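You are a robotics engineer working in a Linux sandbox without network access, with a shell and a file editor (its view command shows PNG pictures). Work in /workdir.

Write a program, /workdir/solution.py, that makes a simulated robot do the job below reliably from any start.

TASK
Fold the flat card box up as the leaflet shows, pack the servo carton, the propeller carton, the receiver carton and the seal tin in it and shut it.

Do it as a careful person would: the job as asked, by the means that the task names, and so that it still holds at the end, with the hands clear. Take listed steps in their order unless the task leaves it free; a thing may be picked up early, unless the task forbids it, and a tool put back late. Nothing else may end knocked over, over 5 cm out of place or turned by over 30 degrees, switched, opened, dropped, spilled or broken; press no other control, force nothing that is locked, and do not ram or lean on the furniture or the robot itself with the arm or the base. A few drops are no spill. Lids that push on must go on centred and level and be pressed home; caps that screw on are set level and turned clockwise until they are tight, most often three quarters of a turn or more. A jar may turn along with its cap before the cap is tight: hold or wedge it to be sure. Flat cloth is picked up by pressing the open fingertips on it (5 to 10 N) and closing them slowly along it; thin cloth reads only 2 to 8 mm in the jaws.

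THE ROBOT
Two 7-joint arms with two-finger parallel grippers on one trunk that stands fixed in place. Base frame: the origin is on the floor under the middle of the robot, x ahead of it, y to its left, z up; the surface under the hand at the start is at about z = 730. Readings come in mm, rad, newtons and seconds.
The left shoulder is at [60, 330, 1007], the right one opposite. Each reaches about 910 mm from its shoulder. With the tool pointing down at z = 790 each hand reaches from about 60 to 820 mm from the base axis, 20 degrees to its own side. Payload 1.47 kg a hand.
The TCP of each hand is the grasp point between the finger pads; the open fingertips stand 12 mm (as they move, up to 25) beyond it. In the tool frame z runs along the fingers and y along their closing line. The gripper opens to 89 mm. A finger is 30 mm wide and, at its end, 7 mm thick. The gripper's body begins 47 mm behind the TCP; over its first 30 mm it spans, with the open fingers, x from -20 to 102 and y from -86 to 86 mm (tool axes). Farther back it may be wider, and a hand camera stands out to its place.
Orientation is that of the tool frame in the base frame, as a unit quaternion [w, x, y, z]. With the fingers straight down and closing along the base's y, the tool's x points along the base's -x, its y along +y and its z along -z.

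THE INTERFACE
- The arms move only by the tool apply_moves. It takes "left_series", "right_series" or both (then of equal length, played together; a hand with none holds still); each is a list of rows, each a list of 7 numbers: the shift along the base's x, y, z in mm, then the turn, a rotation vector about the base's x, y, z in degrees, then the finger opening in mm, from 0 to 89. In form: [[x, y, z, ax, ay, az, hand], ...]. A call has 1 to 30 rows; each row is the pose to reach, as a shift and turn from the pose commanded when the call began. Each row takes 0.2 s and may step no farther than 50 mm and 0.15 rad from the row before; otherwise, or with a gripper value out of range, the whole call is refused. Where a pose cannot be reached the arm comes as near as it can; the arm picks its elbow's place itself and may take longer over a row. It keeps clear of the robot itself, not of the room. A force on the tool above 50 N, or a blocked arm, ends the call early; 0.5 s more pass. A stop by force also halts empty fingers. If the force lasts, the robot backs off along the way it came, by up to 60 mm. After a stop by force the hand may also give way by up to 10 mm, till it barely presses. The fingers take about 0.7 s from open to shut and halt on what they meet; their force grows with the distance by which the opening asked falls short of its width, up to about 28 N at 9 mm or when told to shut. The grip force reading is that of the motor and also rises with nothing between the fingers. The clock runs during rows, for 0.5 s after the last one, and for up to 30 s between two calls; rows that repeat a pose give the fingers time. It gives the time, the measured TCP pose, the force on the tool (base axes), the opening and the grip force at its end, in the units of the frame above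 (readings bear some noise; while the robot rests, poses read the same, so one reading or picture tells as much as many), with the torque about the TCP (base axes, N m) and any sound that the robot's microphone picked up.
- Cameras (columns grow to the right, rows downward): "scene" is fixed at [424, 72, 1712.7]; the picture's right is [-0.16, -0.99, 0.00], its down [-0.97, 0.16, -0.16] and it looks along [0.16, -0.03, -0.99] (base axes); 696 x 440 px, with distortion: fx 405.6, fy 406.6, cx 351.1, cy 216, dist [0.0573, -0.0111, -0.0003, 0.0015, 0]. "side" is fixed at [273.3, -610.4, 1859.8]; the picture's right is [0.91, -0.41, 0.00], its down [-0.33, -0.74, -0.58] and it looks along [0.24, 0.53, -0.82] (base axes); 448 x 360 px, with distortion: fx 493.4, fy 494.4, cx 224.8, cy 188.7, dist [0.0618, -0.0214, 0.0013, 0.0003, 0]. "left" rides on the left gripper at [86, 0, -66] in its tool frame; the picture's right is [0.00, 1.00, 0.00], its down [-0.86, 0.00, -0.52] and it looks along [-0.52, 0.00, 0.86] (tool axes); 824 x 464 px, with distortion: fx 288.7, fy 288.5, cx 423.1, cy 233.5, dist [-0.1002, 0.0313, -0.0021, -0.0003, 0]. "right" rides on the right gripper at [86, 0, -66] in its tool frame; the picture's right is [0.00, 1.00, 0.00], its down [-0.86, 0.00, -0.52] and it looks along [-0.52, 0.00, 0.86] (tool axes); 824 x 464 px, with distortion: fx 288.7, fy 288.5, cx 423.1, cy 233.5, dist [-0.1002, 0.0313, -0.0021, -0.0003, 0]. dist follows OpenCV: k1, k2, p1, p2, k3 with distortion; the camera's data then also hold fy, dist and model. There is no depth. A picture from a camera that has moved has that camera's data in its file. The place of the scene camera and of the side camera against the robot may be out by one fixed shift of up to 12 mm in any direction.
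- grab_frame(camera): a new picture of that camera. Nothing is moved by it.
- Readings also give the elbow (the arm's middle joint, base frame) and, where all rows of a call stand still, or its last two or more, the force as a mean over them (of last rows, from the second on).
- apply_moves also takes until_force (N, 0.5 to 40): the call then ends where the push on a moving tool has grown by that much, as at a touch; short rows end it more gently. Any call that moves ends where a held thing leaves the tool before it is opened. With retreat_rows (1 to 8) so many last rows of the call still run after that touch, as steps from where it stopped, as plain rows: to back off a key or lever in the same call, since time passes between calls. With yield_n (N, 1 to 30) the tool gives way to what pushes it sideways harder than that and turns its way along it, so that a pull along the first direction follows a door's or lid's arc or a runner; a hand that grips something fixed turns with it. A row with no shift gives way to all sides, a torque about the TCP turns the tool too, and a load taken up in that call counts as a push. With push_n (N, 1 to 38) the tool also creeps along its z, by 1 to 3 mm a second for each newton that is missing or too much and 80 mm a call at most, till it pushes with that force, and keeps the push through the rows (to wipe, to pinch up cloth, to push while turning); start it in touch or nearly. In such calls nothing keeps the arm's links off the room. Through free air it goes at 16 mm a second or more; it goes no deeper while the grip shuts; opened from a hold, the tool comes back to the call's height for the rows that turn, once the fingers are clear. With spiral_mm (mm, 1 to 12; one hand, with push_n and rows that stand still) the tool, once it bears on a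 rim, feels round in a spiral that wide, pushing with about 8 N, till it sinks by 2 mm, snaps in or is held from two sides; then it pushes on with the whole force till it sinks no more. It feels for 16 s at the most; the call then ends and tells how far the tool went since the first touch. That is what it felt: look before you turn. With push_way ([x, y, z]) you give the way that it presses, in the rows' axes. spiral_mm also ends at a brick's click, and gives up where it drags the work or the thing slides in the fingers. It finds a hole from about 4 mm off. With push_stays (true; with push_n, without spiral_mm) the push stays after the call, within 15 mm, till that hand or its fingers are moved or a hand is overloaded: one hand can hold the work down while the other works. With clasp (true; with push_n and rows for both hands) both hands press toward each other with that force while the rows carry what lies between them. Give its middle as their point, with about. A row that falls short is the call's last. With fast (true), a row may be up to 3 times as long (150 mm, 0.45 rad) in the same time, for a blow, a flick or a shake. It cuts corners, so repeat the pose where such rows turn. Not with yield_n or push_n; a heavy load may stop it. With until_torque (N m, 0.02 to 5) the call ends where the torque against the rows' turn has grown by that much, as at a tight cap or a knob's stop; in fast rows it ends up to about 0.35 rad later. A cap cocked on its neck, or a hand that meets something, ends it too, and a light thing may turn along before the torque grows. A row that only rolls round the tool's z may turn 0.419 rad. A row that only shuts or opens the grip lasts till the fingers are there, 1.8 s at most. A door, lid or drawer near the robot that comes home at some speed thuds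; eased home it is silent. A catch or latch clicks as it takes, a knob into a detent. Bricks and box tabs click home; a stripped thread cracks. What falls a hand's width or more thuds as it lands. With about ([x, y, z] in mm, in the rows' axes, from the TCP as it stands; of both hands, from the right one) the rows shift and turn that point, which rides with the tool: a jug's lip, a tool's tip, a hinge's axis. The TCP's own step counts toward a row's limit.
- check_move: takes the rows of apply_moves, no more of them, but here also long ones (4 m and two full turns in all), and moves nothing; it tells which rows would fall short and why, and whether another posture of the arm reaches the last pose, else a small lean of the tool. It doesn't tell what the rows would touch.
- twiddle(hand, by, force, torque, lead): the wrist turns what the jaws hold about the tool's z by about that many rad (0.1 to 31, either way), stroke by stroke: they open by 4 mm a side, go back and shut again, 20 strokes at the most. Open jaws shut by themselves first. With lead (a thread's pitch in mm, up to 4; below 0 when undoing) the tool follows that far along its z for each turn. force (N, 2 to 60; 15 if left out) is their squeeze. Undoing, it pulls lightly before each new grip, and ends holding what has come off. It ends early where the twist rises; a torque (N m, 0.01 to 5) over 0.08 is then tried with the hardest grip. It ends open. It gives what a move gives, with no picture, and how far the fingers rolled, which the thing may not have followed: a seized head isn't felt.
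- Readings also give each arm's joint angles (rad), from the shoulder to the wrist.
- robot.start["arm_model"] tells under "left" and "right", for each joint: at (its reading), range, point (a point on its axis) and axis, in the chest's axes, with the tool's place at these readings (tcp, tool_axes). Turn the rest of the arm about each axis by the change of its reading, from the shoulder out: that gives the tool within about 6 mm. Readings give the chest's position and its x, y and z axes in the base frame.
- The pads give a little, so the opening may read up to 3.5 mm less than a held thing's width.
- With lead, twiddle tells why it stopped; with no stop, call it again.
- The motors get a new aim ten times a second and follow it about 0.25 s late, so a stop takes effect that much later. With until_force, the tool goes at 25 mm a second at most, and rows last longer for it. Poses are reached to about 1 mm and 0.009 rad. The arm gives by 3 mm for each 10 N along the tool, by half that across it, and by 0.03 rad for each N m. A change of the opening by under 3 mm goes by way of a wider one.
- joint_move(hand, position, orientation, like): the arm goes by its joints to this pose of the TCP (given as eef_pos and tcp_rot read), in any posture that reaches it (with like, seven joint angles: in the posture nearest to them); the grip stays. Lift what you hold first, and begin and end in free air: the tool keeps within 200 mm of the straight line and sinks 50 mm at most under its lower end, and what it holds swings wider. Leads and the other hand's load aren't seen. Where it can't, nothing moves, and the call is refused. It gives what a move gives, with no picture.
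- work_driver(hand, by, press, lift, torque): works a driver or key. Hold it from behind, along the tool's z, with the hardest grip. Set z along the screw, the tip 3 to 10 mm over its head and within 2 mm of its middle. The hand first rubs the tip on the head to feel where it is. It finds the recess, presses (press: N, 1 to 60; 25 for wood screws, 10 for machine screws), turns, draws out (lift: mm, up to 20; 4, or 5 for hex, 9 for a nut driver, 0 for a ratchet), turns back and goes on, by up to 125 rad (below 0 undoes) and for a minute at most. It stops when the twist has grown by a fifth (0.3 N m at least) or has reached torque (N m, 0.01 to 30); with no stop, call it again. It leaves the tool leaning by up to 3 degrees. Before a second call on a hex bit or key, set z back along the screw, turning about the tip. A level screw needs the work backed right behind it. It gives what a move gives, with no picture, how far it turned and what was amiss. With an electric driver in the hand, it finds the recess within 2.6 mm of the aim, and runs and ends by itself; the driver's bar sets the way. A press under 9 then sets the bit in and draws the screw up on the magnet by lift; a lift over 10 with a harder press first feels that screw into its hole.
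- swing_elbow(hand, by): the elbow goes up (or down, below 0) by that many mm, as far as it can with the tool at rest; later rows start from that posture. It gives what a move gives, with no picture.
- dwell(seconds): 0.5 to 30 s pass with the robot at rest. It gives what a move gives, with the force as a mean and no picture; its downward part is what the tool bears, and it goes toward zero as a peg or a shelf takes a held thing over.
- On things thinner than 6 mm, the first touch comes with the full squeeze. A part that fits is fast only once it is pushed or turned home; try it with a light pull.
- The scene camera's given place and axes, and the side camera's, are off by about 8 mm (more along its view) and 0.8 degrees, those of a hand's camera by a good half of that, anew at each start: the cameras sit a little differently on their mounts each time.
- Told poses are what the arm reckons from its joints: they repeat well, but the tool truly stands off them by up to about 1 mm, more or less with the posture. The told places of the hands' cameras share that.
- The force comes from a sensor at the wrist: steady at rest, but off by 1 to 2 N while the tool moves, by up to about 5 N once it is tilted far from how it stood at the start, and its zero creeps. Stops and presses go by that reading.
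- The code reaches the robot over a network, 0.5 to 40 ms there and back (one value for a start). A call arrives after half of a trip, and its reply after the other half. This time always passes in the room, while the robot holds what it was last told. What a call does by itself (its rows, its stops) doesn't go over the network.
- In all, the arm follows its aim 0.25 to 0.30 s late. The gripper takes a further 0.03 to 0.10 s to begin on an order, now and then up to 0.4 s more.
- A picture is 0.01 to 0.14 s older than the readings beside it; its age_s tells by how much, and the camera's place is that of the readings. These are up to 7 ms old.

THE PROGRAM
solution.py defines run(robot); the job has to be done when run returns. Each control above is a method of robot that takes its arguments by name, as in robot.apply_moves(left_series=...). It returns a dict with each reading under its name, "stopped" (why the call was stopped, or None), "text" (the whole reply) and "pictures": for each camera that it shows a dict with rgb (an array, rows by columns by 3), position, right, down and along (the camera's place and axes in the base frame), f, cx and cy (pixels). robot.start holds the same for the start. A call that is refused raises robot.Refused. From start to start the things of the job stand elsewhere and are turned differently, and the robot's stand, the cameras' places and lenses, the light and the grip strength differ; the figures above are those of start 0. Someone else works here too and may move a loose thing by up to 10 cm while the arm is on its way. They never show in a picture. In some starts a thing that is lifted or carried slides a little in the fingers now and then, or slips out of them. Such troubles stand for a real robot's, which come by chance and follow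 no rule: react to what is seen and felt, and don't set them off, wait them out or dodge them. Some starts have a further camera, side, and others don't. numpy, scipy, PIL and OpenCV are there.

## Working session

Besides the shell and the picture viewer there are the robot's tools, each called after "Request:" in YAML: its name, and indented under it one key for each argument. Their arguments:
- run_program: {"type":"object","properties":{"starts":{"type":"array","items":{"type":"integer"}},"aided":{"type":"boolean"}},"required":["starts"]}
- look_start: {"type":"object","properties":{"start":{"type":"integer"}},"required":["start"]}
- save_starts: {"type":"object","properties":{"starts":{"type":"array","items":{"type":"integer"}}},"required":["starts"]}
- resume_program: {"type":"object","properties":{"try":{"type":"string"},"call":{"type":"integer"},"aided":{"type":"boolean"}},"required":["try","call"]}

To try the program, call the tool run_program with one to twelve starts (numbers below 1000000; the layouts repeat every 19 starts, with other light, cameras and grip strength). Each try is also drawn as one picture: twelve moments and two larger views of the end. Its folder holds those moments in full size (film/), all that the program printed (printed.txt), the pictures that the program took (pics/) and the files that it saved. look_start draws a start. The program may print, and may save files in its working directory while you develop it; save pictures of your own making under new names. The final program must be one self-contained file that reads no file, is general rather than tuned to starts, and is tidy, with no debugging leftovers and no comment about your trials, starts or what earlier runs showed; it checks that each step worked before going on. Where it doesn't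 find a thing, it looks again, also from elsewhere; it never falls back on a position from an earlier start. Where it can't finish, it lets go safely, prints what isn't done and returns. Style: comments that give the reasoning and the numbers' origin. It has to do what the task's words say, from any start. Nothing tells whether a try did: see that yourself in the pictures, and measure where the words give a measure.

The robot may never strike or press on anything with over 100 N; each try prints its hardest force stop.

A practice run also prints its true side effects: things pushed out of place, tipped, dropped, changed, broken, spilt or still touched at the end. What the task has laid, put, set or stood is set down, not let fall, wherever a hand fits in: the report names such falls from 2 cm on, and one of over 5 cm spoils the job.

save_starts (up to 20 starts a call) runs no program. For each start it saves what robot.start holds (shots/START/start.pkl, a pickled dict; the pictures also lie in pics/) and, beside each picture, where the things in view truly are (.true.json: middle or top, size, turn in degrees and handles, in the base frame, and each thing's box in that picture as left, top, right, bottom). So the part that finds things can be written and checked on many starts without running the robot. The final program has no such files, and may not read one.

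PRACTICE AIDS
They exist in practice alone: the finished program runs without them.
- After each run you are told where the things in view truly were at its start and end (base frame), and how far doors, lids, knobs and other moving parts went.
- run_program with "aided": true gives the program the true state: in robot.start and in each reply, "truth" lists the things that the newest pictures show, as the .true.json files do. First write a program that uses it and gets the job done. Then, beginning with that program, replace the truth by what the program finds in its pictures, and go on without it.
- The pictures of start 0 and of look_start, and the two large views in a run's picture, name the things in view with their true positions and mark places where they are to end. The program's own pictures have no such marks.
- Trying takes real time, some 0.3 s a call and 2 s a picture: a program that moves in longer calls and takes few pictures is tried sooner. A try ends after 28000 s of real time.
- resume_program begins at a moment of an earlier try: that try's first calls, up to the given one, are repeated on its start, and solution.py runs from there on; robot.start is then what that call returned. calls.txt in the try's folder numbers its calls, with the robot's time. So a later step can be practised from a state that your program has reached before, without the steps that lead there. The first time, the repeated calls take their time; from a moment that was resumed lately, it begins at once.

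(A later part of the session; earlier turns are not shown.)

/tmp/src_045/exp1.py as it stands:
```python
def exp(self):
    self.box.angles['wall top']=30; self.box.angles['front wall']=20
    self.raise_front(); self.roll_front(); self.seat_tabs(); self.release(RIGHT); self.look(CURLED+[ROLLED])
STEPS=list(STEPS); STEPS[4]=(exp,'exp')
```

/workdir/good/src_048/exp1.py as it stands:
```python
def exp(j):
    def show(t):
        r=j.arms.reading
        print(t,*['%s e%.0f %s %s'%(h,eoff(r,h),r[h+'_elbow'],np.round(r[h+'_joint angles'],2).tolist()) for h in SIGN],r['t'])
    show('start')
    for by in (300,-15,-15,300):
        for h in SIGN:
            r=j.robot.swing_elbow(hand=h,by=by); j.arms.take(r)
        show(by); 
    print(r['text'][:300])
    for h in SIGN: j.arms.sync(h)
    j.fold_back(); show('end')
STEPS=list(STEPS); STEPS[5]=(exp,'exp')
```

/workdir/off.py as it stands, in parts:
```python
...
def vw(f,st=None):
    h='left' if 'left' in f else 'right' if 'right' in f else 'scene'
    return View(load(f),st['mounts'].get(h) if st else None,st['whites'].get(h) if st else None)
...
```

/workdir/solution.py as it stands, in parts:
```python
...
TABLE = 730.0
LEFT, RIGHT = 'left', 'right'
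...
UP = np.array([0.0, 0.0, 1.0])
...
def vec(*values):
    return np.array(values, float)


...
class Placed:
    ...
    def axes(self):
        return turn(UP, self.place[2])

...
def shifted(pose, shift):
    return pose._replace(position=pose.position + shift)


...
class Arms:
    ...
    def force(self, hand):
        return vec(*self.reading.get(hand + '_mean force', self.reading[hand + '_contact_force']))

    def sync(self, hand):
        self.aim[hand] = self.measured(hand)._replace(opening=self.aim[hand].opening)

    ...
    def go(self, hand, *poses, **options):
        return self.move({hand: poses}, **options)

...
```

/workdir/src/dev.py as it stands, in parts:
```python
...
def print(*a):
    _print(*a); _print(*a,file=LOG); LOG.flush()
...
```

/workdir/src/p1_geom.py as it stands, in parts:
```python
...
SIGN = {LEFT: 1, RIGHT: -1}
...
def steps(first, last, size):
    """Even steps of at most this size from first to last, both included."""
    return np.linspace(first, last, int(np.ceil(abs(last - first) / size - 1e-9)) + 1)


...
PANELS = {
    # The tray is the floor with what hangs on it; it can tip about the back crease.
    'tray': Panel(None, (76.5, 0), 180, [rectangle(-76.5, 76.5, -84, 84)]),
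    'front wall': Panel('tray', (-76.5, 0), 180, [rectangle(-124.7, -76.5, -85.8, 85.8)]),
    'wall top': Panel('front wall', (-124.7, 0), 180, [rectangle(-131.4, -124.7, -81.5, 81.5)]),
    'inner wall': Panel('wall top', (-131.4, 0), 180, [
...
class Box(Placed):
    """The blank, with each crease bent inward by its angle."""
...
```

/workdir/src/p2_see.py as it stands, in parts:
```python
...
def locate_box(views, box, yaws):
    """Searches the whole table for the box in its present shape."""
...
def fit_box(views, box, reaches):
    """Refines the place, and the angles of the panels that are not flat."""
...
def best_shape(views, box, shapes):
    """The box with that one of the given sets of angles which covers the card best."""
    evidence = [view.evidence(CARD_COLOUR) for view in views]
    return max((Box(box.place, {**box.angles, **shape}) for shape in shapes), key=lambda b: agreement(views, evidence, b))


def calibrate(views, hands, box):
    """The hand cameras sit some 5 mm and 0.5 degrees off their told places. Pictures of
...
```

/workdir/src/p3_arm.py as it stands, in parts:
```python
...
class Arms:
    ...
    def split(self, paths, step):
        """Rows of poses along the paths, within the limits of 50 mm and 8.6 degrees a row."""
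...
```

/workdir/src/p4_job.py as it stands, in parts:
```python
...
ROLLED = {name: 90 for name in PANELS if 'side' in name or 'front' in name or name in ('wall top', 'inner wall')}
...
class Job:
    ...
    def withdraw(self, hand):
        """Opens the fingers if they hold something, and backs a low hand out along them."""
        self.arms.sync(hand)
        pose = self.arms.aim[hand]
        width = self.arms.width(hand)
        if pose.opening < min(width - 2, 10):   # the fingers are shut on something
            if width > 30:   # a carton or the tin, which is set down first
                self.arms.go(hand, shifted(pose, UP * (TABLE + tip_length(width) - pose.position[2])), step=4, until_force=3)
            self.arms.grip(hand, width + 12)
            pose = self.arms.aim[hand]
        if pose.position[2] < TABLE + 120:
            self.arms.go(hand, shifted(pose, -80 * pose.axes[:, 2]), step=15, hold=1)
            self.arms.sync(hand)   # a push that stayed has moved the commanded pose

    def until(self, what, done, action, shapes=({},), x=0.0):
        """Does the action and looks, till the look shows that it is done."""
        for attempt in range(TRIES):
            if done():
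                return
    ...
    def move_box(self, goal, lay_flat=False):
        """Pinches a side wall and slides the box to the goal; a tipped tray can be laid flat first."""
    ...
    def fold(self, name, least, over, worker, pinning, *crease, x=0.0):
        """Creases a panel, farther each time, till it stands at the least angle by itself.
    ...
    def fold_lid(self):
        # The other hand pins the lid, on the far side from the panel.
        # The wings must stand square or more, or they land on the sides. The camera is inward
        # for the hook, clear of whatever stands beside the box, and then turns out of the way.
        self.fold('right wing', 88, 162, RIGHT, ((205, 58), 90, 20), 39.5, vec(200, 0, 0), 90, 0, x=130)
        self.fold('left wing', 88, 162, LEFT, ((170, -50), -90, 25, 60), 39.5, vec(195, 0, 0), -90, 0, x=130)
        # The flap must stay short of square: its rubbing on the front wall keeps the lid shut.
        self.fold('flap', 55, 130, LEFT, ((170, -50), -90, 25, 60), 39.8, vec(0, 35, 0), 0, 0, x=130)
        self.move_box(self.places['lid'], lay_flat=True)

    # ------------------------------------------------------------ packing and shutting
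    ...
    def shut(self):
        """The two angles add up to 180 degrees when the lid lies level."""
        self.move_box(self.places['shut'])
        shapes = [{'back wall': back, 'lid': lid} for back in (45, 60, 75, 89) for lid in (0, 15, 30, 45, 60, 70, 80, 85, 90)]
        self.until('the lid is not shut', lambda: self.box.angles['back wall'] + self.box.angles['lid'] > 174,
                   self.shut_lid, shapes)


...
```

View /tmp/m1.png

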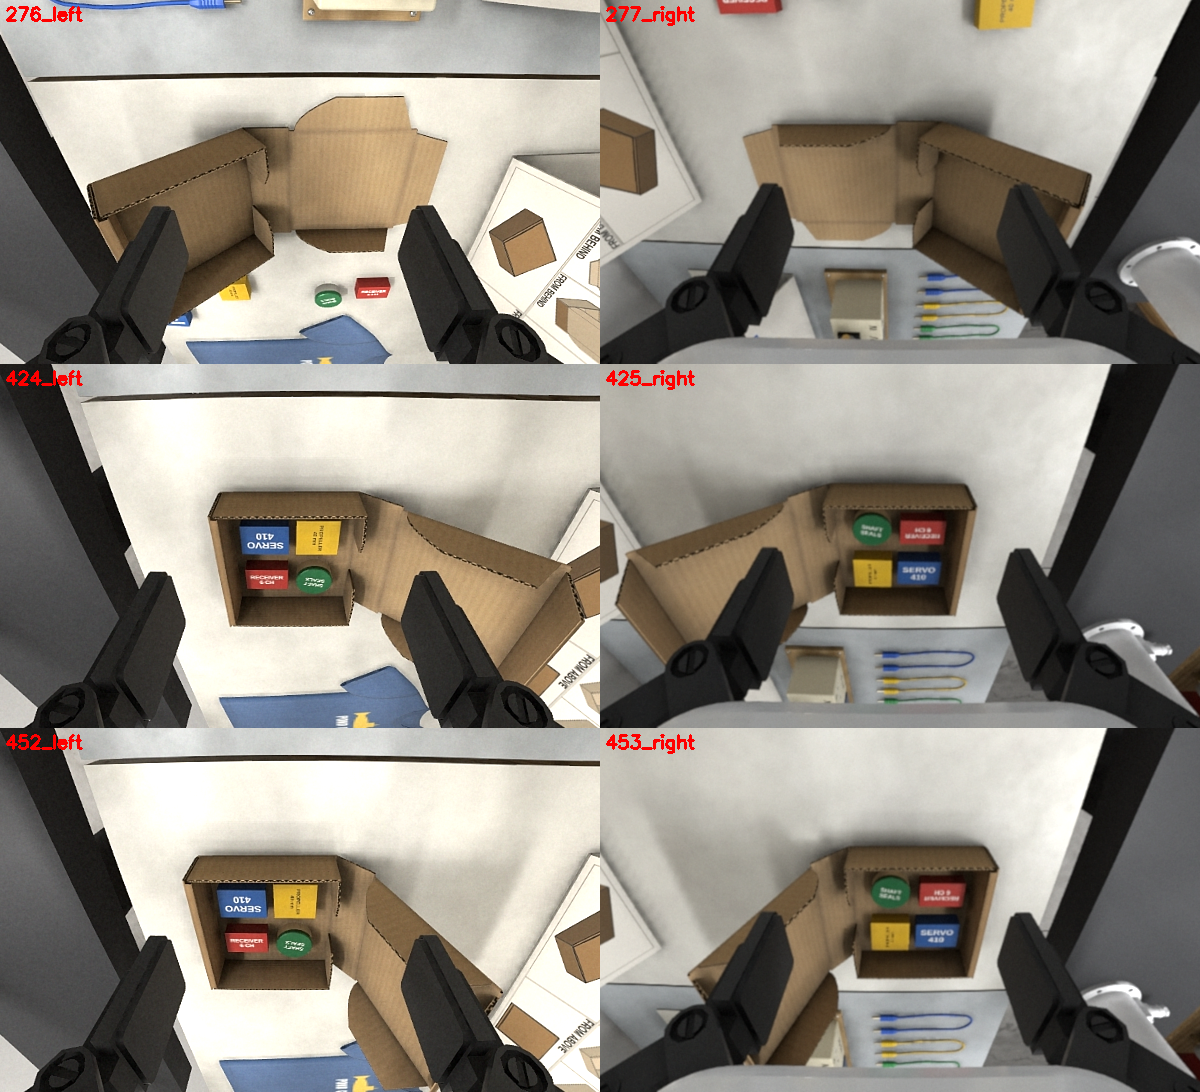

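```bash
cd /workdir && cat > refit.py <<'EOF'
exec(open('/workdir/off.py').read())
import os
def calib(run):
    d=f'runs/{run}/pics/'
    fs=sorted([f for f in glob.glob(d+'*.png') if not os.path.basename(f).startswith('000')],key=lambda p:int(os.path.basename(p).split('_')[0]))
    views=[vw(f) for f in fs[:6]]; hands=['left','right']*3
    box=locate_box(views,Box((450,100,0)),range(-40,41,4))
    box,m,q=calibrate(views,hands,box)
    st={'mounts':m,'whites':{h:np.median([v.white for v,hh in zip(views,hands) if hh==h],0) for h in SIGN}}
    num=lambda f:int(os.path.basename(f).split('_')[0])
    pairs=[(a,b) for a,b in zip(fs,fs[1:]) if 'left' in a and 'right' in b and num(b)==num(a)+1]
    return st,box,pairs
def fitpair(st,pair,box,shapes=({},),search=True):
    views=[vw(f,st) for f in pair]
    if search: box=locate_box(views,best_shape(views,box,shapes),steps(-8,8,4))
    for r in ((12,8,5),(5,3,3)): box,q=fit_box(views,best_shape(views,box,shapes),r)
    return box,q
EOF
python3 - <<'EOF'
exec(open('/workdir/refit.py').read())
st,box,pairs=calib('051_start404')
print([os.path.basename(p[0]) for p in pairs])
A=dict.fromkeys(PANELS,0.0); A.update(ROLLED); A.update({'left back ear':85,'right back ear':85})
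P={int(os.path.basename(p[0])[:3]):p for p in pairs}
show=lambda n,b,q: print(n,b.place,round(q,2),{k:round(v,1) for k,v in b.angles.items() if v and ('wing' in k or 'side' in k or k in('lid','flap','back wall','tray') or 'back ear' in k)})
b=Box((370,120,0),{**A,'tray':40,'right wing':90}); b,q=fitpair(st,P[276],b); show(276,b,q)
b.angles['left wing']=90; b,q=fitpair(st,P[306],b); show(306,b,q)
b.angles['flap']=70; b,q=fitpair(st,P[334],b); show(334,b,q)
b.angles.update({'tray':0,'back wall':40}); b,q=fitpair(st,P[347],b); show(347,b,q)
b,q=fitpair(st,P[424],b); show(424,b,q)
shapes = [{'back wall': back, 'lid': lid} for back in (45, 60, 75, 89) for lid in (1, 15, 30, 45)]
for n in (452,463,491,502,528,540,567):
    b,q=fitpair(st,P[n],b,shapes); show(n,b,q)
EOF
python3 - <<'EOF'
import cv2,numpy as np
ims=[cv2.imread(f'/workdir/runs/051_start404/film/{n}.png') for n in ('09_929s','10_1088s')]
print(ims[0].shape)
h,w=ims[0].shape[:2]
cv2.imwrite('/tmp/m1.png',np.hstack([cv2.resize(i[int(h*.1):int(h*.6),int(w*.35):int(w*.7)],(700,700),interpolation=cv2.INTER_CUBIC) for i in ims]))
EOF
```

```text
['006_left.png', '010_left.png', '013_left.png', '068_left.png', '081_left.png', '112_left.png', '139_left.png', '166_left.png', '212_left.png', '225_left.png', '246_left.png', '276_left.png', '306_left.png', '334_left.png', '347_left.png', '424_left.png', '452_left.png', '463_left.png', '491_left.png', '502_left.png', '528_left.png', '540_left.png', '567_left.png']
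276 [374.51 154.89   0.09] 0.97 {'tray': 37.6, 'left side': 90.0, 'left back ear': 84.8, 'right side': 89.5, 'right back ear': 85.4, 'right wing': 91.7}
306 [375.86 154.58  -0.09] 0.98 {'tray': 37.0, 'left side': 90.7, 'left back ear': 85.2, 'left wing': 92.5, 'right side': 89.4, 'right back ear': 85.5, 'right wing': 87.1}
334 [374.5  151.94   1.09] 0.98 {'tray': 36.8, 'flap': 69.4, 'left side': 90.3, 'left back ear': 84.9, 'left wing': 92.4, 'right side': 89.0, 'right back ear': 85.0, 'right wing': 82.8}
347 [370.45 155.62  -0.52] 0.97 {'back wall': 38.1, 'flap': 71.7, 'left side': 91.4, 'left back ear': 87.4, 'left wing': 91.8, 'right side': 90.8, 'right back ear': 88.4, 'right wing': 81.1}
424 [498.25 106.74  -3.75] 0.31 {'back wall': 47.5, 'flap': 73.3, 'left side': 90.6, 'left back ear': 87.4, 'left wing': 91.8, 'right side': 91.1, 'right back ear': 88.4, 'right wing': 81.1}
452 [470.58 109.6   -1.18] 0.39 {'back wall': 90.3, 'lid': 14.4, 'flap': 73.3, 'left side': 91.2, 'left back ear': 87.4, 'left wing': 91.9, 'right side': 89.8, 'right back ear': 88.4, 'right wing': 81.2}
463 [422.81 108.22  -0.88] 0.95 {'back wall': 47.9, 'lid': 19.3, 'flap': 74.0, 'left side': 91.2, 'left back ear': 88.6, 'left wing': 91.8, 'right side': 90.5, 'right back ear': 89.6, 'right wing': 81.1}
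491 [396.36 108.46  -0.7 ] 0.92 {'back wall': 46.3, 'lid': 23.1, 'flap': 74.0, 'left side': 90.5, 'left back ear': 89.8, 'left wing': 91.7, 'right side': 90.2, 'right back ear': 90.3, 'right wing': 80.3}
502 [424.31 109.51  -0.31] 0.95 {'back wall': 49.1, 'lid': 17.9, 'flap': 75.6, 'left side': 90.3, 'left back ear': 91.2, 'left wing': 92.2, 'right side': 90.2, 'right back ear': 91.8, 'right wing': 80.2}
528 [398.81 109.14  -0.1 ] 0.96 {'back wall': 47.4, 'lid': 22.2, 'flap': 75.6, 'left side': 91.0, 'left back ear': 91.4, 'left wing': 90.2, 'right side': 90.6, 'right back ear': 91.3, 'right wing': 79.8}
540 [423.82 108.69  -0.45] 0.96 {'back wall': 48.6, 'lid': 18.4, 'flap': 75.9, 'left side': 91.0, 'left back ear': 91.7, 'left wing': 92.1, 'right side': 90.3, 'right back ear': 91.7, 'right wing': 80.5}
567 [397.11 108.86   0.19] 0.96 {'back wall': 47.4, 'lid': 22.4, 'flap': 75.9, 'left side': 90.9, 'left back ear': 91.8, 'left wing': 90.8, 'right side': 90.1, 'right back ear': 91.6, 'right wing': 79.7}
(400, 640, 3)
```

View /tmp/m1.png

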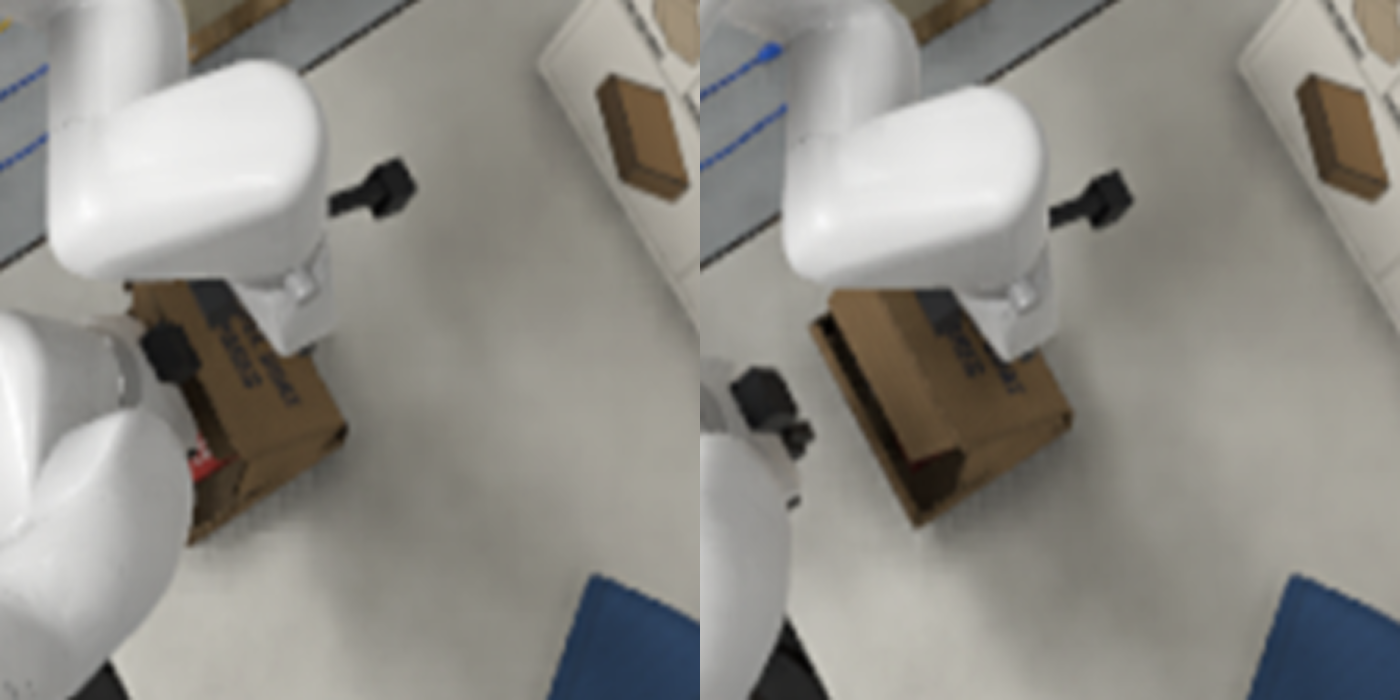

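```bash
cd /workdir && nproc && cat > wings.py <<'EOF'
exec(open('/workdir/refit.py').read())
from multiprocessing import Pool
def one(run):
    cv2.setNumThreads(1)
    st,box,pairs=calib(run)
    A=dict.fromkeys(PANELS,0.0); A.update(ROLLED); A.update({'left back ear':85,'right back ear':85})
    # looks during fold_lid: hands at x about 500, tray tipped
    out=[]
    cand=[p for p in pairs if 235<int(os.path.basename(p[0])[:3])<380]
    for p in cand:
        views=[vw(f,st) for f in p]
        best=None
        for sh in ({'tray':38},{'back wall':39}):
            b=Box((380,120,0),{**A,**sh,'right wing':90})
            b=locate_box(views,b,[0])
            shapes=[{'right wing':r,'left wing':l,'flap':f} for r,l,f in ((0,0,0),(90,0,0),(88,90,0),(88,90,70))]
            for r in ((12,8,5),(5,3,3)): b,q=fit_box(views,best_shape(views,b,shapes) if r[0]==12 else b,r)
            if best is None or q>best[1]: best=b,q
            if q>0.85: break
        b,q=best
        for _ in range(6): b,q=fit_box(views,b,(3,3))
        if q>0.8 and b.angles['right wing']: out.append(f"R{b.angles['right wing']:.0f}/L{b.angles['left wing']:.0f}/F{b.angles['flap']:.0f}")
    return run+' y=%.0f x=%.0f '%(b.place[1],b.place[0])+'  '.join(out)
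if __name__=='__main__':
    runs=[os.path.basename(d) for pre in sys.argv[1:] for d in sorted(glob.glob(f'runs/{pre}*'))]
    with Pool(4) as P:
        for r in P.imap(one,runs): print(r,flush=True)
EOF
time python3 wings.py 050_ 051_
```

```text
2
050_start57 y=117 x=386 R91/L0/F0  R91/L92/F0  R88/L92/F68  R86/L91/F71
050_start58 y=186 x=372 R89/L0/F0  R89/L91/F0  R89/L90/F65  R90/L90/F69
050_start59 y=54 x=370 R92/L0/F0  R93/L92/F0  R89/L92/F0  R89/L90/F73
050_start60 y=27 x=373 R93/L0/F0  R90/L93/F0  R84/L89/F72
050_start61 y=175 x=372 R90/L0/F0  R90/L94/F0  R90/L94/F0  R84/L89/F71
050_start62 y=158 x=371 R91/L0/F0  R87/L91/F0  R84/L90/F67  R84/L90/F70
050_start63 y=162 x=371 R91/L0/F0  R92/L92/F0  R90/L90/F69  R90/L91/F72
050_start64 y=75 x=373 R90/L0/F0  R87/L91/F0  R87/L92/F68  R83/L88/F71
050_start66 y=53 x=373 R93/L0/F0  R94/L93/F0  R89/L92/F0  R88/L86/F72  R88/L89/F72
050_start68 y=222 x=372 R89/L0/F0  R89/L92/F0  R87/L92/F69  R84/L91/F72
050_start70 y=196 x=374 R89/L0/F0  R89/L91/F0  R88/L91/F66  R81/L88/F70
050_start72 y=218 x=373 R92/L0/F0  R93/L93/F0  R88/L93/F68  R85/L91/F71
051_start101 y=162 x=371 R92/L0/F0  R88/L90/F0  R86/L90/F69  R87/L90/F72
051_start202 y=163 x=372 R90/L0/F0  R90/L90/F0  R88/L91/F67  R88/L90/F70
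051_start303 y=221 x=371 R88/L0/F0  R89/L90/F0  R87/L90/F67  R84/L90/F71
051_start404 y=156 x=371 R92/L0/F0  R87/L93/F0  R82/L92/F69  R80/L90/F72
051_start505 y=221 x=374 R90/L0/F0  R90/L92/F0  R89/L92/F67  R87/L89/F71  R88/L92/F70
051_start65 y=138 x=373 R90/L0/F0  R86/L92/F0  R86/L92/F67  R88/L90/F71
051_start67 y=57 x=371 R92/L0/F0  R91/L92/F0  R90/L93/F68  R84/L92/F72
051_start69 y=162 x=371 R90/L0/F0  R84/L92/F0  R83/L92/F68  R83/L89/F71
051_start71 y=151 x=372 R92/L0/F0  R91/L92/F0  R89/L91/F69  R88/L88/F72
051_start73 y=90 x=372 R91/L0/F0  R92/L92/F0  R91/L92/F68  R86/L91/F72
051_start74 y=140 x=382 R89/L0/F0  R90/L93/F0  R90/L92/F67  R88/L93/F70
051_start75 y=220 x=372 R90/L0/F0  R91/L93/F0  R89/L93/F68  R83/L92/F72
real	1m9.692s
user	2m15.988s
sys	0m1.267s
```

```bash
cd /workdir && python3 wings.py 048_; cat src/dev.py; cat build.py
```

```text
048_start38 y=117 x=386 R92/L0/F0  R90/L93/F0  R90/L93/F69  R85/L93/F72
048_start41 y=27 x=373 R91/L0/F0  R92/L92/F0  R88/L0/F0  R88/L88/F70
048_start43 y=157 x=372 R92/L0/F0  R92/L91/F0  R91/L90/F70  R88/L90/F73
048_start44 y=162 x=371 R92/L0/F0  R90/L86/F0  R89/L98/F0  R88/L98/F68  R86/L94/F70
048_start45 y=73 x=372 R91/L0/F0  R85/L94/F0  R86/L92/F0  R86/L90/F71
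048_start46 y=140 x=372 R90/L0/F0  R90/L91/F0  R90/L91/F69  R86/L89/F72
048_start48 y=59 x=372 R92/L0/F0  R92/L93/F0  R90/L93/F71  R88/L90/F74
048_start50 y=166 x=373 R90/L0/F0  R87/L93/F0  R87/L93/F67  R88/L91/F70
048_start52 y=153 x=372 R91/L0/F0  R92/L92/F0  R90/L91/F65  R89/L90/F70
048_start54 y=90 x=372 R92/L0/F0  R93/L92/F0  R88/L92/F67  R86/L92/F71
048_start55 y=139 x=378 R92/L0/F0  R93/L90/F0  R91/L90/F67  R89/L93/F70
048_start56 y=221 x=372 R91/L0/F0  R85/L90/F0  R86/L91/F67  R82/L86/F71

# ======== development overlay (not part of the final program)
import pickle, base64, time, traceback, sys
np.set_printoptions(precision=1, suppress=True, linewidth=200, legacy="1.25")
SH={'left side':'LS','right side':'RS','front wall':'FW','back wall':'BW','left back ear':'LBE','left front ear':'LFE','right front ear':'RFE','right back ear':'RBE','wall top':'WT','inner wall':'IW','lid':'LID','lid flap':'FL','left lid wing':'LW','right lid wing':'RW','flap':'FL','left wing':'LW','right wing':'RW','tray':'TR'}
def eoff(rep,h):
    w,x,y,z=rep[h+'_tcp_rot']; R=Rotation.from_quat([x,y,z,w]).as_matrix()
    wr=vec(*rep[h+'_eef_pos'])-HAND_LENGTH*R[:,2]
    return SIGN[h]*heading(bearing(h,wr)+90)[:2]@(vec(*rep[h+'_elbow'][:2])-SHOULDER[h])
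class Spy:
    def __init__(s,r,n=0): s._r=r; s.n=n; s.start=r.start; s.Refused=r.Refused; s.truth={}; s.t=0; s.job=None; s.upd(r.start); s.prev=''
    def upd(s,rep):
        T=rep.get('truth')
        if isinstance(T,dict): T=T['things']
        for t in T or []: s.truth[t['name'].replace('flat card box','').strip()]=t
        s.t=rep.get('t',s.t)
    def __getattr__(s,name):
        f=getattr(s._r,name)
        def g(**kw):
            if s.n>1000 or time.time()-T0>7000: note('CAP'); raise SystemError('cap')
            s.n+=1; rep=f(**kw); s.upd(rep)
            fr=sys._getframe(1); names=[]
            while fr:
                if fr.f_code.co_name not in ('move','go','travel','grip','<lambda>','run','g','_look','until','action','wait','view','_w') and 'self' in fr.f_locals: names.append('%s:%d'%(fr.f_code.co_name,fr.f_lineno))
                fr=fr.f_back
            if name!='grab_frame':
                o='   #%d %.0fs %s'%(s.n,s.t,names[0] if names else name)
                for h in SIGN:
                    if h+'_series' in kw and s.job and s.job.box is not None:
                        w,x,y,z=rep[h+'_tcp_rot']; R=Rotation.from_quat([x,y,z,w]).as_matrix(); wd=rep[h+'_gripper_width']
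                        p=s.job.box.to_own(vec(*rep[h+'_eef_pos'])+R[:,2]*tip_length(wd))
                        o+=' %s%s w%.0f F%s'%(h[0].upper(),p,wd,vec(*rep.get(h+'_mean force',rep[h+'_contact_force']))@s.job.box.axes)
                if names and names[0].startswith(('look','pin')) or name in ('swing_elbow','joint_move') or any('out of reach' in k for k in rep): o+=' E%.0f/%.0f'%tuple(eoff(rep,h) for h in SIGN)
                tr=s.tline()
                if tr!=s.prev: o+='  || '+' '.join(x for x in tr.split() if x not in s.prev.split()); s.prev=tr
                if rep.get('heard'): o+=' HEARD '+str(rep['heard'])
                if rep.get('stopped') and "row's line" not in rep['stopped']: o+=' STOP '+rep['stopped'][:110]
                for k,v in rep.items():
                    if 'out of reach' in k: o+=' SHORT %s %s'%(k[:5],str(v)[:150])
                LOG.write(o+'\n'); LOG.flush()
            return rep
        return g
    def tplace(s):
        b=s.truth.get('')
        if not b: return None
        p=vec(*b['centre'][:2],wrap(b['yaw']+90))
        if b['tilt']>2 and 'back wall' in s.truth: p[:2]=vec(*s.truth['back wall']['pivot'][:2])-76.5*heading(p[2])[:2]
        return p
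    def tline(s):
        p=s.tplace()
        if p is None: return ''
        return '(%.0f,%.0f,%.0f) t%s '%(*p,s.truth['']['tilt'])+' '.join('%s=%.0f'%(SH[n],s.truth[n]['now']) for n in SH if n in s.truth and abs(s.truth[n]['now'])>0.5)
LOG=open('log.txt','w'); T0=time.time()
_print=print
def print(*a):
    _print(*a); _print(*a,file=LOG); LOG.flush()
def note(*a): _print(*a,file=LOG); LOG.flush()
_fit_box=fit_box; QUAL=[0]
def fit_box(*a):
    b,q=_fit_box(*a); QUAL[0]=q; return b,q
_fit_item=fit_item
def fit_item(v,i,*a):
    b,q=_fit_item(v,i,*a)
    if sys._getframe(1).f_code.co_name=='pick': note('fit_item:%d %s q%.2f d%.1f'%(sys._getframe(1).f_lineno,i.name[:4],q,b.distance(i)))
    return b,q
def _wrap(name,after):
    f=getattr(Job,name)
    def _w(self,*a,**k):
        try: return f(self,*a,**k)
        finally: after(self,name,a)
    setattr(Job,name,_w)
def _boxline(j,name,a):
    tp=j.robot.tplace()
    note('%s #%d q%.2f %s err %s'%(name,j.robot.n,QUAL[0],j.box.place,None if tp is None else j.box.place-tp),*(['%s=%.0f'%(SH[n],v) for n,v in j.box.angles.items() if v] if name!='check_place' else []),*(['\n      truth',j.robot.tline()] if name!='check_place' and tp is not None else []))
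def _items(j,name,a):
    T=j.robot.truth
    note(name,'#%d'%j.robot.n,*['%s %s%s'%(n[:4],i.place,' e%s'%(i.place[:2]-T[n]['centre'][:2]) if n in T else '') for n,i in j.items.items()])
_wrap('look',_boxline); _wrap('check_place',_boxline); _wrap('find_items',_items); _wrap('pick',_items); _wrap('check_packing',lambda j,n,a:(_items(j,n,a),note('loose',j.loose)))
_wrap('plan_places',lambda j,n,a:(_boxline(j,n,a),note('edge',a[0],j.places,j.mounts,j.whites)))
def run(robot):
    t0=time.time()
    state=pickle.loads(base64.b64decode(RESUME)) if RESUME else None
    r=Spy(robot,state['n'] if state else 0)
    if state: r.start=r.dwell(seconds=0.5)
    job=Job(r); r.job=job; first=0
    if state:
        first=state['step']
        for k in ('mounts','whites','free_table','places'): setattr(job,k,state[k])
        job.station=state.get('station',None if first<3 else job.places['tray' if first<6 else 'lid']); job.loose=state.get('loose',list(KINDS) if first<8 else [])
        job.box=Box(*state['box']); job.items={n:Item(n,*v) for n,v in state['items'].items()}
    for number,(step,text) in list(enumerate(STEPS))[first:LAST]:
        if number:
            st={k:getattr(job,k) for k in ('mounts','whites','free_table','places','station','loose')}
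            st.update(n=r.n,step=number,box=(job.box.place,job.box.angles),items={n:(i.place,i.level) for n,i in job.items.items()})
            pickle.dump(st,open('state%d.pkl'%number,'wb'))
        note('==== %d %s  call %d  t=%.0f real %.0f'%(number,text,r.n,r.t,time.time()-t0))
        try: step(job)
        except (Failed,robot.Refused) as e:
            print('Stopped in',text,':',e); note(traceback.format_exc())
            job.let_go(str(e))
            break
    else: print('ALL DONE')
    print('end calls %d t=%.0f real %.0f'%(r.n,r.t,time.time()-t0),r.tline())
import sys,base64,pickle
# build.py final | dev [last] [state.pkl]
src=''.join(open('/workdir/src/'+f).read() for f in ('p1_geom.py','p2_see.py','p3_arm.py','p4_job.py'))
if sys.argv[1]=='dev':
    last=int(sys.argv[2]) if len(sys.argv)>2 else 99
    res=''
    if len(sys.argv)>3:
        b=open(sys.argv[3],'rb').read(); res=base64.b64encode(b).decode(); print('resume at call',pickle.loads(b)['n'])
    src+=open('/workdir/src/dev.py').read()+'\nLAST=%d\nRESUME=%r\n'%(last,res)
import os
if sys.argv[1]=='dev' and os.environ.get('EXP'): src+=open('/workdir/src/'+os.environ['EXP']).read()
compile(src,'solution.py','exec'); open('/workdir/solution.py','w').write(src)
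```

```bash
cd /workdir && for s in 56 45; do echo == $s; awk '/==== 6/,/==== 7/' runs/048_start$s/log.txt | sed -n '22,80p' | cut -c1-170; done; cat src/exp1.py | head -30
```

```text
== 56
   #220 535s crease:1081 R[ 200.1 -114.3   28.4] w0 F[-0.3 -0.3  0.5]
   #221 536s release:971 R[ 199.7 -114.8   84.9] w0 F[-0.3 -0.3  0.3]
   #222 537s withdraw:935 L[205.8  51.2  17.4] w70 F[-0.1  0.3  0.8] STOP stopped in row 4 (left hand): the held thing left the tool; the commanded pose is now the measur
   #223 539s withdraw:935 L[207.5  70.7  80.2] w70 F[-0.2  0.4 -0.1]
   #224 540s look:690 L[207.3  70.9 200.4] w70 F[-0.4  0.4 -0.3] R[ 200.4 -114.7  197.6] w0 F[-0.1 -0.  -0.7] E6/6
   #225 544s look:690 L[129.7 150.5 198.5] w87 F[-0.2 -0.2  0.4] R[ 130.9 -150.1  199.4] w89 F[-0.3 -0.4  0.5] E-1/-15
look #227 q0.97 [376.2 218.9   1. ] err None TR=41 FW=88 WT=90 IW=90 LS=89 LFE=90 LBE=88 RS=89 RFE=90 RBE=91 RW=91
   #228 548s pin:961 R[169.5 -66.6  73.9] w60 F[-0.1 -0.1  0.2] E-2/-7
check_place #229 q0.96 [376.2 219.6   0.9] err None
   #230 550s pin:963 R[170.1 -38.   14.1] w60 F[-0.2 -0.1  0.3] E-2/-5
   #231 552s pin:964 R[171.4 -32.6   8.4] w60 F[-1.6 -2.9  7.3] E-2/-5
   #232 554s pin:965 R[172.  -32.6   7.8] w63 F[-5.1 -6.7 18.1] E-2/-5
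check_place #233 q0.97 [377.3 220.9   1. ] err None
   #234 559s feel_table:1020 L[188.5 142.1 180.9] w8 F[-0.2  0.   0.4]
   #235 562s feel_table:1020 L[194.5 141.9   8.2] w0 F[-0.2  0.   0.3]
   #236 564s feel_table:1021 L[195.2 141.7   0. ] w0 F[-0.4 -0.1  0.2]
   #237 564s feel_table:1026 L[195.3 141.8   0.2] w0 F[-0.3 -0.1  0.4]
   #238 566s crease:1063 L[195.4 134.4   0.1] w0 F[0.3 5.  0.3]
   #239 568s crease:1067 L[195.4 134.4   0. ] w0 F[-0.1  9.3  0.3]
   #240 572s crease:1068 L[196.1 127.   23.8] w0 F[ 0.  11.8  3.1]
   #241 573s crease:1069 L[195.5 144.7  35. ] w0 F[-0.2 -0.2  0.2]
   #242 574s crease:1070 L[195.6 144.6   0.7] w0 F[-0.4 -0.2  0.3]
   #243 576s crease:1071 L[195.1 133.3   1.9] w0 F[-1.   2.8  0.6]
   #244 578s crease:1072 L[195.  118.8  24.5] w0 F[-0.3  5.3  0.6]
   #245 583s crease:1079 L[195.5  62.3  16.1] w0 F[-1.9  3.7  2.8]
   #246 584s crease:1079 L[195.5  60.2  12.8] w0 F[-1.8  3.3  3. ]
   #247 610s crease:1080
   #248 613s crease:1081 L[195.2 116.7  28.1] w0 F[-0.2 -0.2  0.1]
   #249 614s release:971 L[195.7 116.4  84.2] w0 F[-0.4 -0.2  0.2]
   #250 616s withdraw:935 R[168.7 -48.3  16.9] w60 F[0.3 0.1 1.4] STOP stopped in row 4 (right hand): the held thing left the tool; the commanded pose is now the measured
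   #251 617s withdraw:935 R[171.8 -67.6  77.1] w60 F[-0.1  0.   0. ]
   #252 620s look:690 L[196.  116.5 199.9] w0 F[-0.3 -0.2  0.2] R[171.9 -67.7 202. ] w60 F[-0.2 -0.1  0.3] E-5/-7
   #253 623s look:690 L[131.  150.4 199.3] w88 F[-0.1 -0.1  0.2] R[ 129.9 -149.9  199.2] w87 F[-0.3 -0.4  0.5] E2/-14
look #255 q0.98 [379.  218.1   0.6] err None TR=39 FW=88 WT=90 IW=90 LS=89 LFE=90 LBE=88 LW=90 RS=89 RFE=90 RBE=91 RW=85
   #256 626s pin:961 R[170.3 -66.6  72.4] w60 F[ 0.1 -0.   0.4] E2/-6
check_place #257 q0.97 [379.1 218.7   0.4] err None
   #258 628s pin:963 R[169.3 -38.2  13.7] w60 F[-0.  -0.1  0.2] E2/-4
   #259 630s pin:964 R[171.3 -33.7   8.6] w60 F[-1.5 -3.4  7. ] E2/-5
   #260 631s pin:965 R[172.5 -32.9   7.7] w63 F[-4.9 -7.7 18.4] E2/-4
check_place #261 q0.96 [379.9 220.1   0.4] err None
   #262 636s feel_table:1020 L[329.3  34.8   8.2] w0 F[-0.1 -0.2  0.2]
   #263 638s feel_table:1021 L[331.5  34.4  -0.2] w0 F[0.4 0.2 1.3]
   #264 638s feel_table:1026 L[330.4  34.1  -0.2] w0 F[-0.2  0.   0.1]
   #265 641s crease:1063 L[323.3  35.3   2. ] w0 F[7.7 0.2 0.1]
   #266 642s crease:1067 L[322.   37.1   4. ] w0 F[11.5  1.6 -0.3]
   #267 646s crease:1068 L[312.1  37.3  27.1] w0 F[7.9 2.  2.7]
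   #268 647s crease:1069 L[334.2  34.5  33.7] w0 F[-0.3 -0.2 -0.2]
   #269 649s crease:1070 L[334.1  34.1   1.1] w0 F[-0.2 -0.1  0.2]
   #270 650s crease:1071 L[321.1  34.8   1.3] w0 F[ 0.1 -0.2  0.3]
   #271 653s crease:1072 L[305.2  34.4  24.1] w0 F[ 3.4 -0.8 -0.7]
   #272 656s crease:1079 L[269.6  34.3  27.4] w0 F[ 2.  -0.4  3.2]
   #273 681s crease:1080
   #274 683s crease:1081 L[307.9  34.6  28.6] w0 F[-0.4 -0.1  0.2]
   #275 685s release:971 L[308.4  34.8  84.9] w0 F[-0.3 -0.1  0. ]
   #276 686s withdraw:935 R[168.8 -47.1  14.1] w60 F[0.  0.  0.9] STOP stopped in row 4 (right hand): the held thing left the tool; the commanded pose is now the measured
   #277 688s withdraw:935 R[171.5 -67.6  76.3] w60 F[-0.  -0.1  0. ]
   #278 689s look:690 L[309.3  34.9 199.3] w0 F[-0.4 -0.3  0.2] R[171.3 -67.5 202.4] w60 F[0.  0.  0.6] E4/-4
   #279 694s look:690 L[131.8 150.5 199.8] w89 F[-0.3 -0.   0.1] R[ 129.3 -149.7  199.1] w87 F[-0.2 -0.3  0.3] E2/-14
look #281 q0.97 [377.8 216.8   1.3] err None TR=38 FW=89 WT=90 IW=90 FL=68 LS=89 LFE=90 LBE=87 LW=91 RS=89 RFE=90 RBE=89 RW=86
== 45
   #245 584s crease:1081 R[ 200.4 -116.5   29.2] w0 F[ 0.1 -0.2 -0.6]
   #246 585s release:971 R[ 200.2 -116.2   85.6] w0 F[-0.1  0.1 -0.4]
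   #247 586s withdraw:935 L[205.8  50.6  15.7] w70 F[ 1.   1.2 -0.2] STOP stopped in row 4 (left hand): the held thing left the tool; the commanded pose is now the measur
   #248 588s withdraw:935 L[206.6  69.7  78. ] w70 F[ 0.7  1.  -0.5]
   #249 590s look:690 L[206.1  69.4 201.6] w70 F[ 0.7  1.2 -0.9] R[ 200.3 -115.9  199.9] w0 F[ 0.   0.1 -0.4] E6/6
   #250 594s look:690 L[130.5 149.4 200.8] w89 F[ 0.6  0.7 -0.4] R[ 130.7 -150.   199.2] w89 F[ 0.1  0.1 -0.6] E-1/-4
look #252 q0.97 [375.7  72.7   0.5] err None TR=37 FW=88 WT=89 IW=90 LS=92 LFE=90 LBE=88 RS=91 RFE=90 RBE=88 RW=91
   #253 597s pin:961 R[169.8 -66.4  72.4] w60 F[-0.1  0.3 -0.7] E-1/-6
check_place #254 q0.96 [375.8  73.4   0.1] err None
   #255 599s pin:963 R[170.  -38.6  14.1] w60 F[ 0.   0.2 -0.4] E-1/-3
   #256 600s pin:964 R[172.2 -34.9   9.7] w61 F[-2.1 -3.6  8.3] E-1/-3
   #257 602s pin:965 R[173.3 -34.5   9.4] w63 F[-6.4 -6.9 22.5] E-1/-3
check_place #258 q0.93 [376.1  74.1   0.3] err None
   #259 608s feel_table:1020 L[188.7 142.1 180.4] w6 F[ 0.7  0.8 -0.5]
   #260 610s feel_table:1020 L[194.  142.4   7.1] w0 F[ 0.6  0.6 -0.3]
   #261 612s feel_table:1021 L[194.6 141.7   1. ] w0 F[ 0.8  0.8 -0.3]
   #262 613s feel_table:1026 L[195.3 141.4   0.7] w0 F[0.1 0.8 0.5]
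   #263 615s crease:1063 L[195.1 134.9   0.7] w0 F[-1.7  7.8  0.9]
   #264 616s crease:1067 L[195.2 134.8   0.8] w0 F[-0.9 12.   1.4]
   #265 620s crease:1068 L[196.2 128.7  22.6] w0 F[ 0.1 14.2  2.2]
   #266 622s crease:1069 L[195.3 144.9  34.6] w0 F[ 0.6  0.9 -0.5]
   #267 623s crease:1070 L[195.3 144.7   1.8] w0 F[ 0.5  1.  -0.3]
   #268 625s crease:1071 L[195.6 133.9   2.9] w0 F[0.3 4.2 0.2]
   #269 627s crease:1072 L[195.6 121.9  24.4] w0 F[-1.7  9.7  2.9]
   #270 632s crease:1079 L[196.2  62.8  16.7] w0 F[-0.2  5.1  1.7]
   #271 633s crease:1079 L[196.5  59.3  13.5] w0 F[-0.1  4.6  2.2]
   #272 658s crease:1080
   #273 661s crease:1081 L[195.  116.6  29. ] w0 F[ 0.5  0.9 -0.5]
   #274 662s release:971 L[195.3 116.1  85.3] w0 F[ 0.3  0.8 -0.7]
   #275 664s withdraw:935 R[168.5 -46.4  14.1] w59 F[-0.1  0.2  0.4] STOP stopped in row 4 (right hand): the held thing left the tool; the commanded pose is now the measu
   #276 665s withdraw:935 R[174.7 -68.7  80.2] w59 F[ 0.1  0.4 -0.6]
   #277 667s look:690 L[195.1 116.3 199.2] w0 F[ 0.6  1.3 -0.5] R[173.8 -68.4 200.9] w59 F[ 0.1  0.2 -1. ] E-4/-5
   #278 670s look:690 L[130.7 149.9 198.6] w88 F[ 0.4  0.9 -0.4] R[ 129.6 -149.5  199.5] w88 F[ 0.1  0.1 -0.5] E0/-4
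look #280 q1.00 [376.9  72.3   0.3] err None TR=37 FW=89 WT=89 IW=90 LS=92 LFE=90 LBE=87 LW=94 RS=91 RFE=90 RBE=86 RW=86
   #281 674s pin:961 R[169.4 -66.2  73.1] w60 F[-0.1  0.4 -0.4] E0/-5
check_place #282 q1.00 [377.3  73.4  -0.2] err None
   #283 675s pin:963 R[170.5 -38.4  14. ] w60 F[ 0.1  0.2 -0.4] E0/-3
   #284 678s pin:964 R[171.9 -32.5  10. ] w59 F[-2.7 -2.2  9.7] E0/-2
   #285 679s pin:965 R[173.8 -32.4   9.5] w62 F[-5.1 -3.8 20.6] E0/-2
check_place #286 q1.00 [378.9  74.3  -0. ] err None
   #287 683s feel_table:1020 L[330.1  35.1   8.4] w0 F[ 0.6  1.  -0.1]
   #288 685s feel_table:1021 L[330.8  34.4   1.1] w0 F[0.6 0.8 0.7]
   #289 687s feel_table:1026 L[330.8  34.4   1.1] w0 F[1.2 0.6 1.1]
   #290 689s crease:1063 L[322.1  35.4   1.7] w0 F[ 7.8  0.3 -0.1]
   #291 690s crease:1067 L[320.8  37.4   3.2] w0 F[13.1  1.5 -0.4]
   #292 694s crease:1068 L[311.7  37.8  27.2] w0 F[10.4  3.   3.4]
   #293 696s crease:1069 L[333.2  34.7  34.8] w0 F[ 0.3  1.  -0.4]
   #294 698s crease:1070 L[333.   34.3   2.1] w0 F[ 0.5  1.  -0.1]
   #295 699s crease:1071 L[320.   34.4   2.5] w0 F[ 0.4  0.5 -0.1]
   #296 701s crease:1072 L[305.1  34.4  24.3] w0 F[ 3.7  0.5 -1.1]
   #297 704s crease:1079 L[268.7  34.3  28.2] w0 F[2.7 1.  2.6]
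   #298 730s crease:1080
   #299 732s crease:1081 L[306.9  34.7  29.3] w0 F[ 0.3  0.8 -0.3]
   #300 733s release:971 L[306.5  34.2  85. ] w0 F[-0.3  0.9 -0.9]
   #301 734s withdraw:935 R[169.2 -44.4  12.5] w61 F[0.6 0.2 0.1] STOP stopped in row 4 (right hand): the held thing left the tool; the commanded pose is now the measured
   #302 736s withdraw:935 R[170.6 -66.2  80.4] w60 F[ 0.1  0.  -0.5]
   #303 737s look:690 L[306.8  34.1 199.4] w0 F[0.1 0.8 0.2] R[171.  -66.6 202.4] w60 F[-0.1  0.2 -0.7] E5/-3
   #304 741s look:690 L[130.9 149.3 198.9] w89 F[ 0.2  0.7 -0.3] R[ 130.7 -150.1  199.6] w89 F[-0.   0.2 -0.6] E-0/-3
look #306 q1.00 [377.2  70.2   1.1] err None TR=37 FW=89 WT=89 IW=90 FL=69 LS=92 LFE=90 LBE=87 LW=93 RS=91 RFE=90 RBE=86 RW=85
# drops a thing on purpose at given box-frame y, and mis-aims one grasp
DROPS={'servo carton':-55,'propeller carton':-100,'seal tin':-75}
_carry=Job.carry
def carry(self,grasp,*poses):
    n=grasp.item.name
    if n in DROPS and len(poses)==3:
        y=DROPS.pop(n); p=poses[1]; q=shifted(p,self.box.axes@vec(0,y+150,0))
        self.arms.go(RIGHT,poses[0],p,q,step=30,hold=1); self.arms.grip(RIGHT,grasp.width+14); self.arms.wait(1)
        T=self.robot.truth; self.view(RIGHT); t=T.get(n); print('dropped',n,y,t and (self.box.to_own(t['centre']),t.get('tilt')))
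        raise Failed('test drop')
    return _carry(self,grasp,*poses)
Job.carry=carry
```

```bash
cd /workdir && python3 - <<'EOF'
def rep(f, a, b):
    s=open(f).read(); assert s.count(a)==1,(f,a,s.count(a)); open(f,'w').write(s.replace(a,b))
f='src/p4_job.py'
rep(f,'''        if pose.position[2] < TABLE + 120:
            self.arms.go(hand, shifted(pose, -80 * pose.axes[:, 2]), step=15, hold=1)
            self.arms.sync(hand)   # a push that stayed has moved the commanded pose
''','''        if pose.position[2] < TABLE + 120:
            # A push that stayed has taken the commanded pose some 20 mm straight down. That is
            # undone first, or the leaning fingers would slide out sideways into what is under them.
            rise = 30 * (self.arms.force(hand)[2] > 5)
            pose = shifted(pose, rise * UP)
            self.arms.go(hand, pose, shifted(pose, (rise - 80) * pose.axes[:, 2]), step=15, hold=1)
            self.arms.sync(hand)
''')
rep(f,'''        # The other hand pins the lid, on the far side from the panel.
        # The wings must stand square or more, or they land on the sides. The camera is inward
        # for the hook, clear of whatever stands beside the box, and then turns out of the way.
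        self.fold('right wing', 88, 162, RIGHT, ((205, 58), 90, 20), 39.5, vec(200, 0, 0), 90, 0, x=130)
        self.fold('left wing', 88, 162, LEFT, ((170, -50), -90, 25, 60), 39.5, vec(195, 0, 0), -90, 0, x=130)
        # The flap must stay short of square: its rubbing on the front wall keeps the lid shut.
        self.fold('flap', 55, 130, LEFT, ((170, -50), -90, 25, 60), 39.8, vec(0, 35, 0), 0, 0, x=130)
        self.move_box(self.places['lid'], lay_flat=True)
''','''        """The wings must stand about square, or they land on the sides when the lid is shut. The
        flap must stay short of square: its rubbing on the front wall keeps the lid shut."""
        def pinning(worker):   # on the lid's far side, with 6 mm between the finger links and the wing there
            return (170, -48 * SIGN[worker]), -90 * SIGN[worker], 25, 60

        for least in (88, 86):   # the second round is for a wing that has opened again meanwhile
            for hand in (RIGHT, LEFT):
                # The camera is inward for the hook, clear of what stands beside the box, and then turns away.
                self.fold(hand + ' wing', least, 162, hand, pinning(hand), 39.5, vec(195, 0, 0), -90 * SIGN[hand], 0, x=130)
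            self.fold('flap', 55, 130, LEFT, pinning(LEFT), 39.8, vec(0, 35, 0), 0, 0, x=130)
        self.move_box(self.places['lid'], lay_flat=True)
''')
EOF
python3 build.py dev && grep -n "def fold_lid" -A 16 solution.py
```

```text
1337:    def fold_lid(self):
1338-        """The wings must stand about square, or they land on the sides when the lid is shut. The
1339-        flap must stay short of square: its rubbing on the front wall keeps the lid shut."""
1340-        def pinning(worker):   # on the lid's far side, with 6 mm between the finger links and the wing there
1341-            return (170, -48 * SIGN[worker]), -90 * SIGN[worker], 25, 60
1342-
1343-        for least in (88, 86):   # the second round is for a wing that has opened again meanwhile
1344-            for hand in (RIGHT, LEFT):
1345-                # The camera is inward for the hook, clear of what stands beside the box, and then turns away.
1346-                self.fold(hand + ' wing', least, 162, hand, pinning(hand), 39.5, vec(195, 0, 0), -90 * SIGN[hand], 0, x=130)
1347-            self.fold('flap', 55, 130, LEFT, pinning(LEFT), 39.8, vec(0, 35, 0), 0, 0, x=130)
1348-        self.move_box(self.places['lid'], lay_flat=True)
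1349-
1350-    # ------------------------------------------------------------ packing and shutting
1351-
1352-    def check_packing(self, tidy):
1353-        """Looks into the box from right over it. What is not in there stays to be packed. So
```

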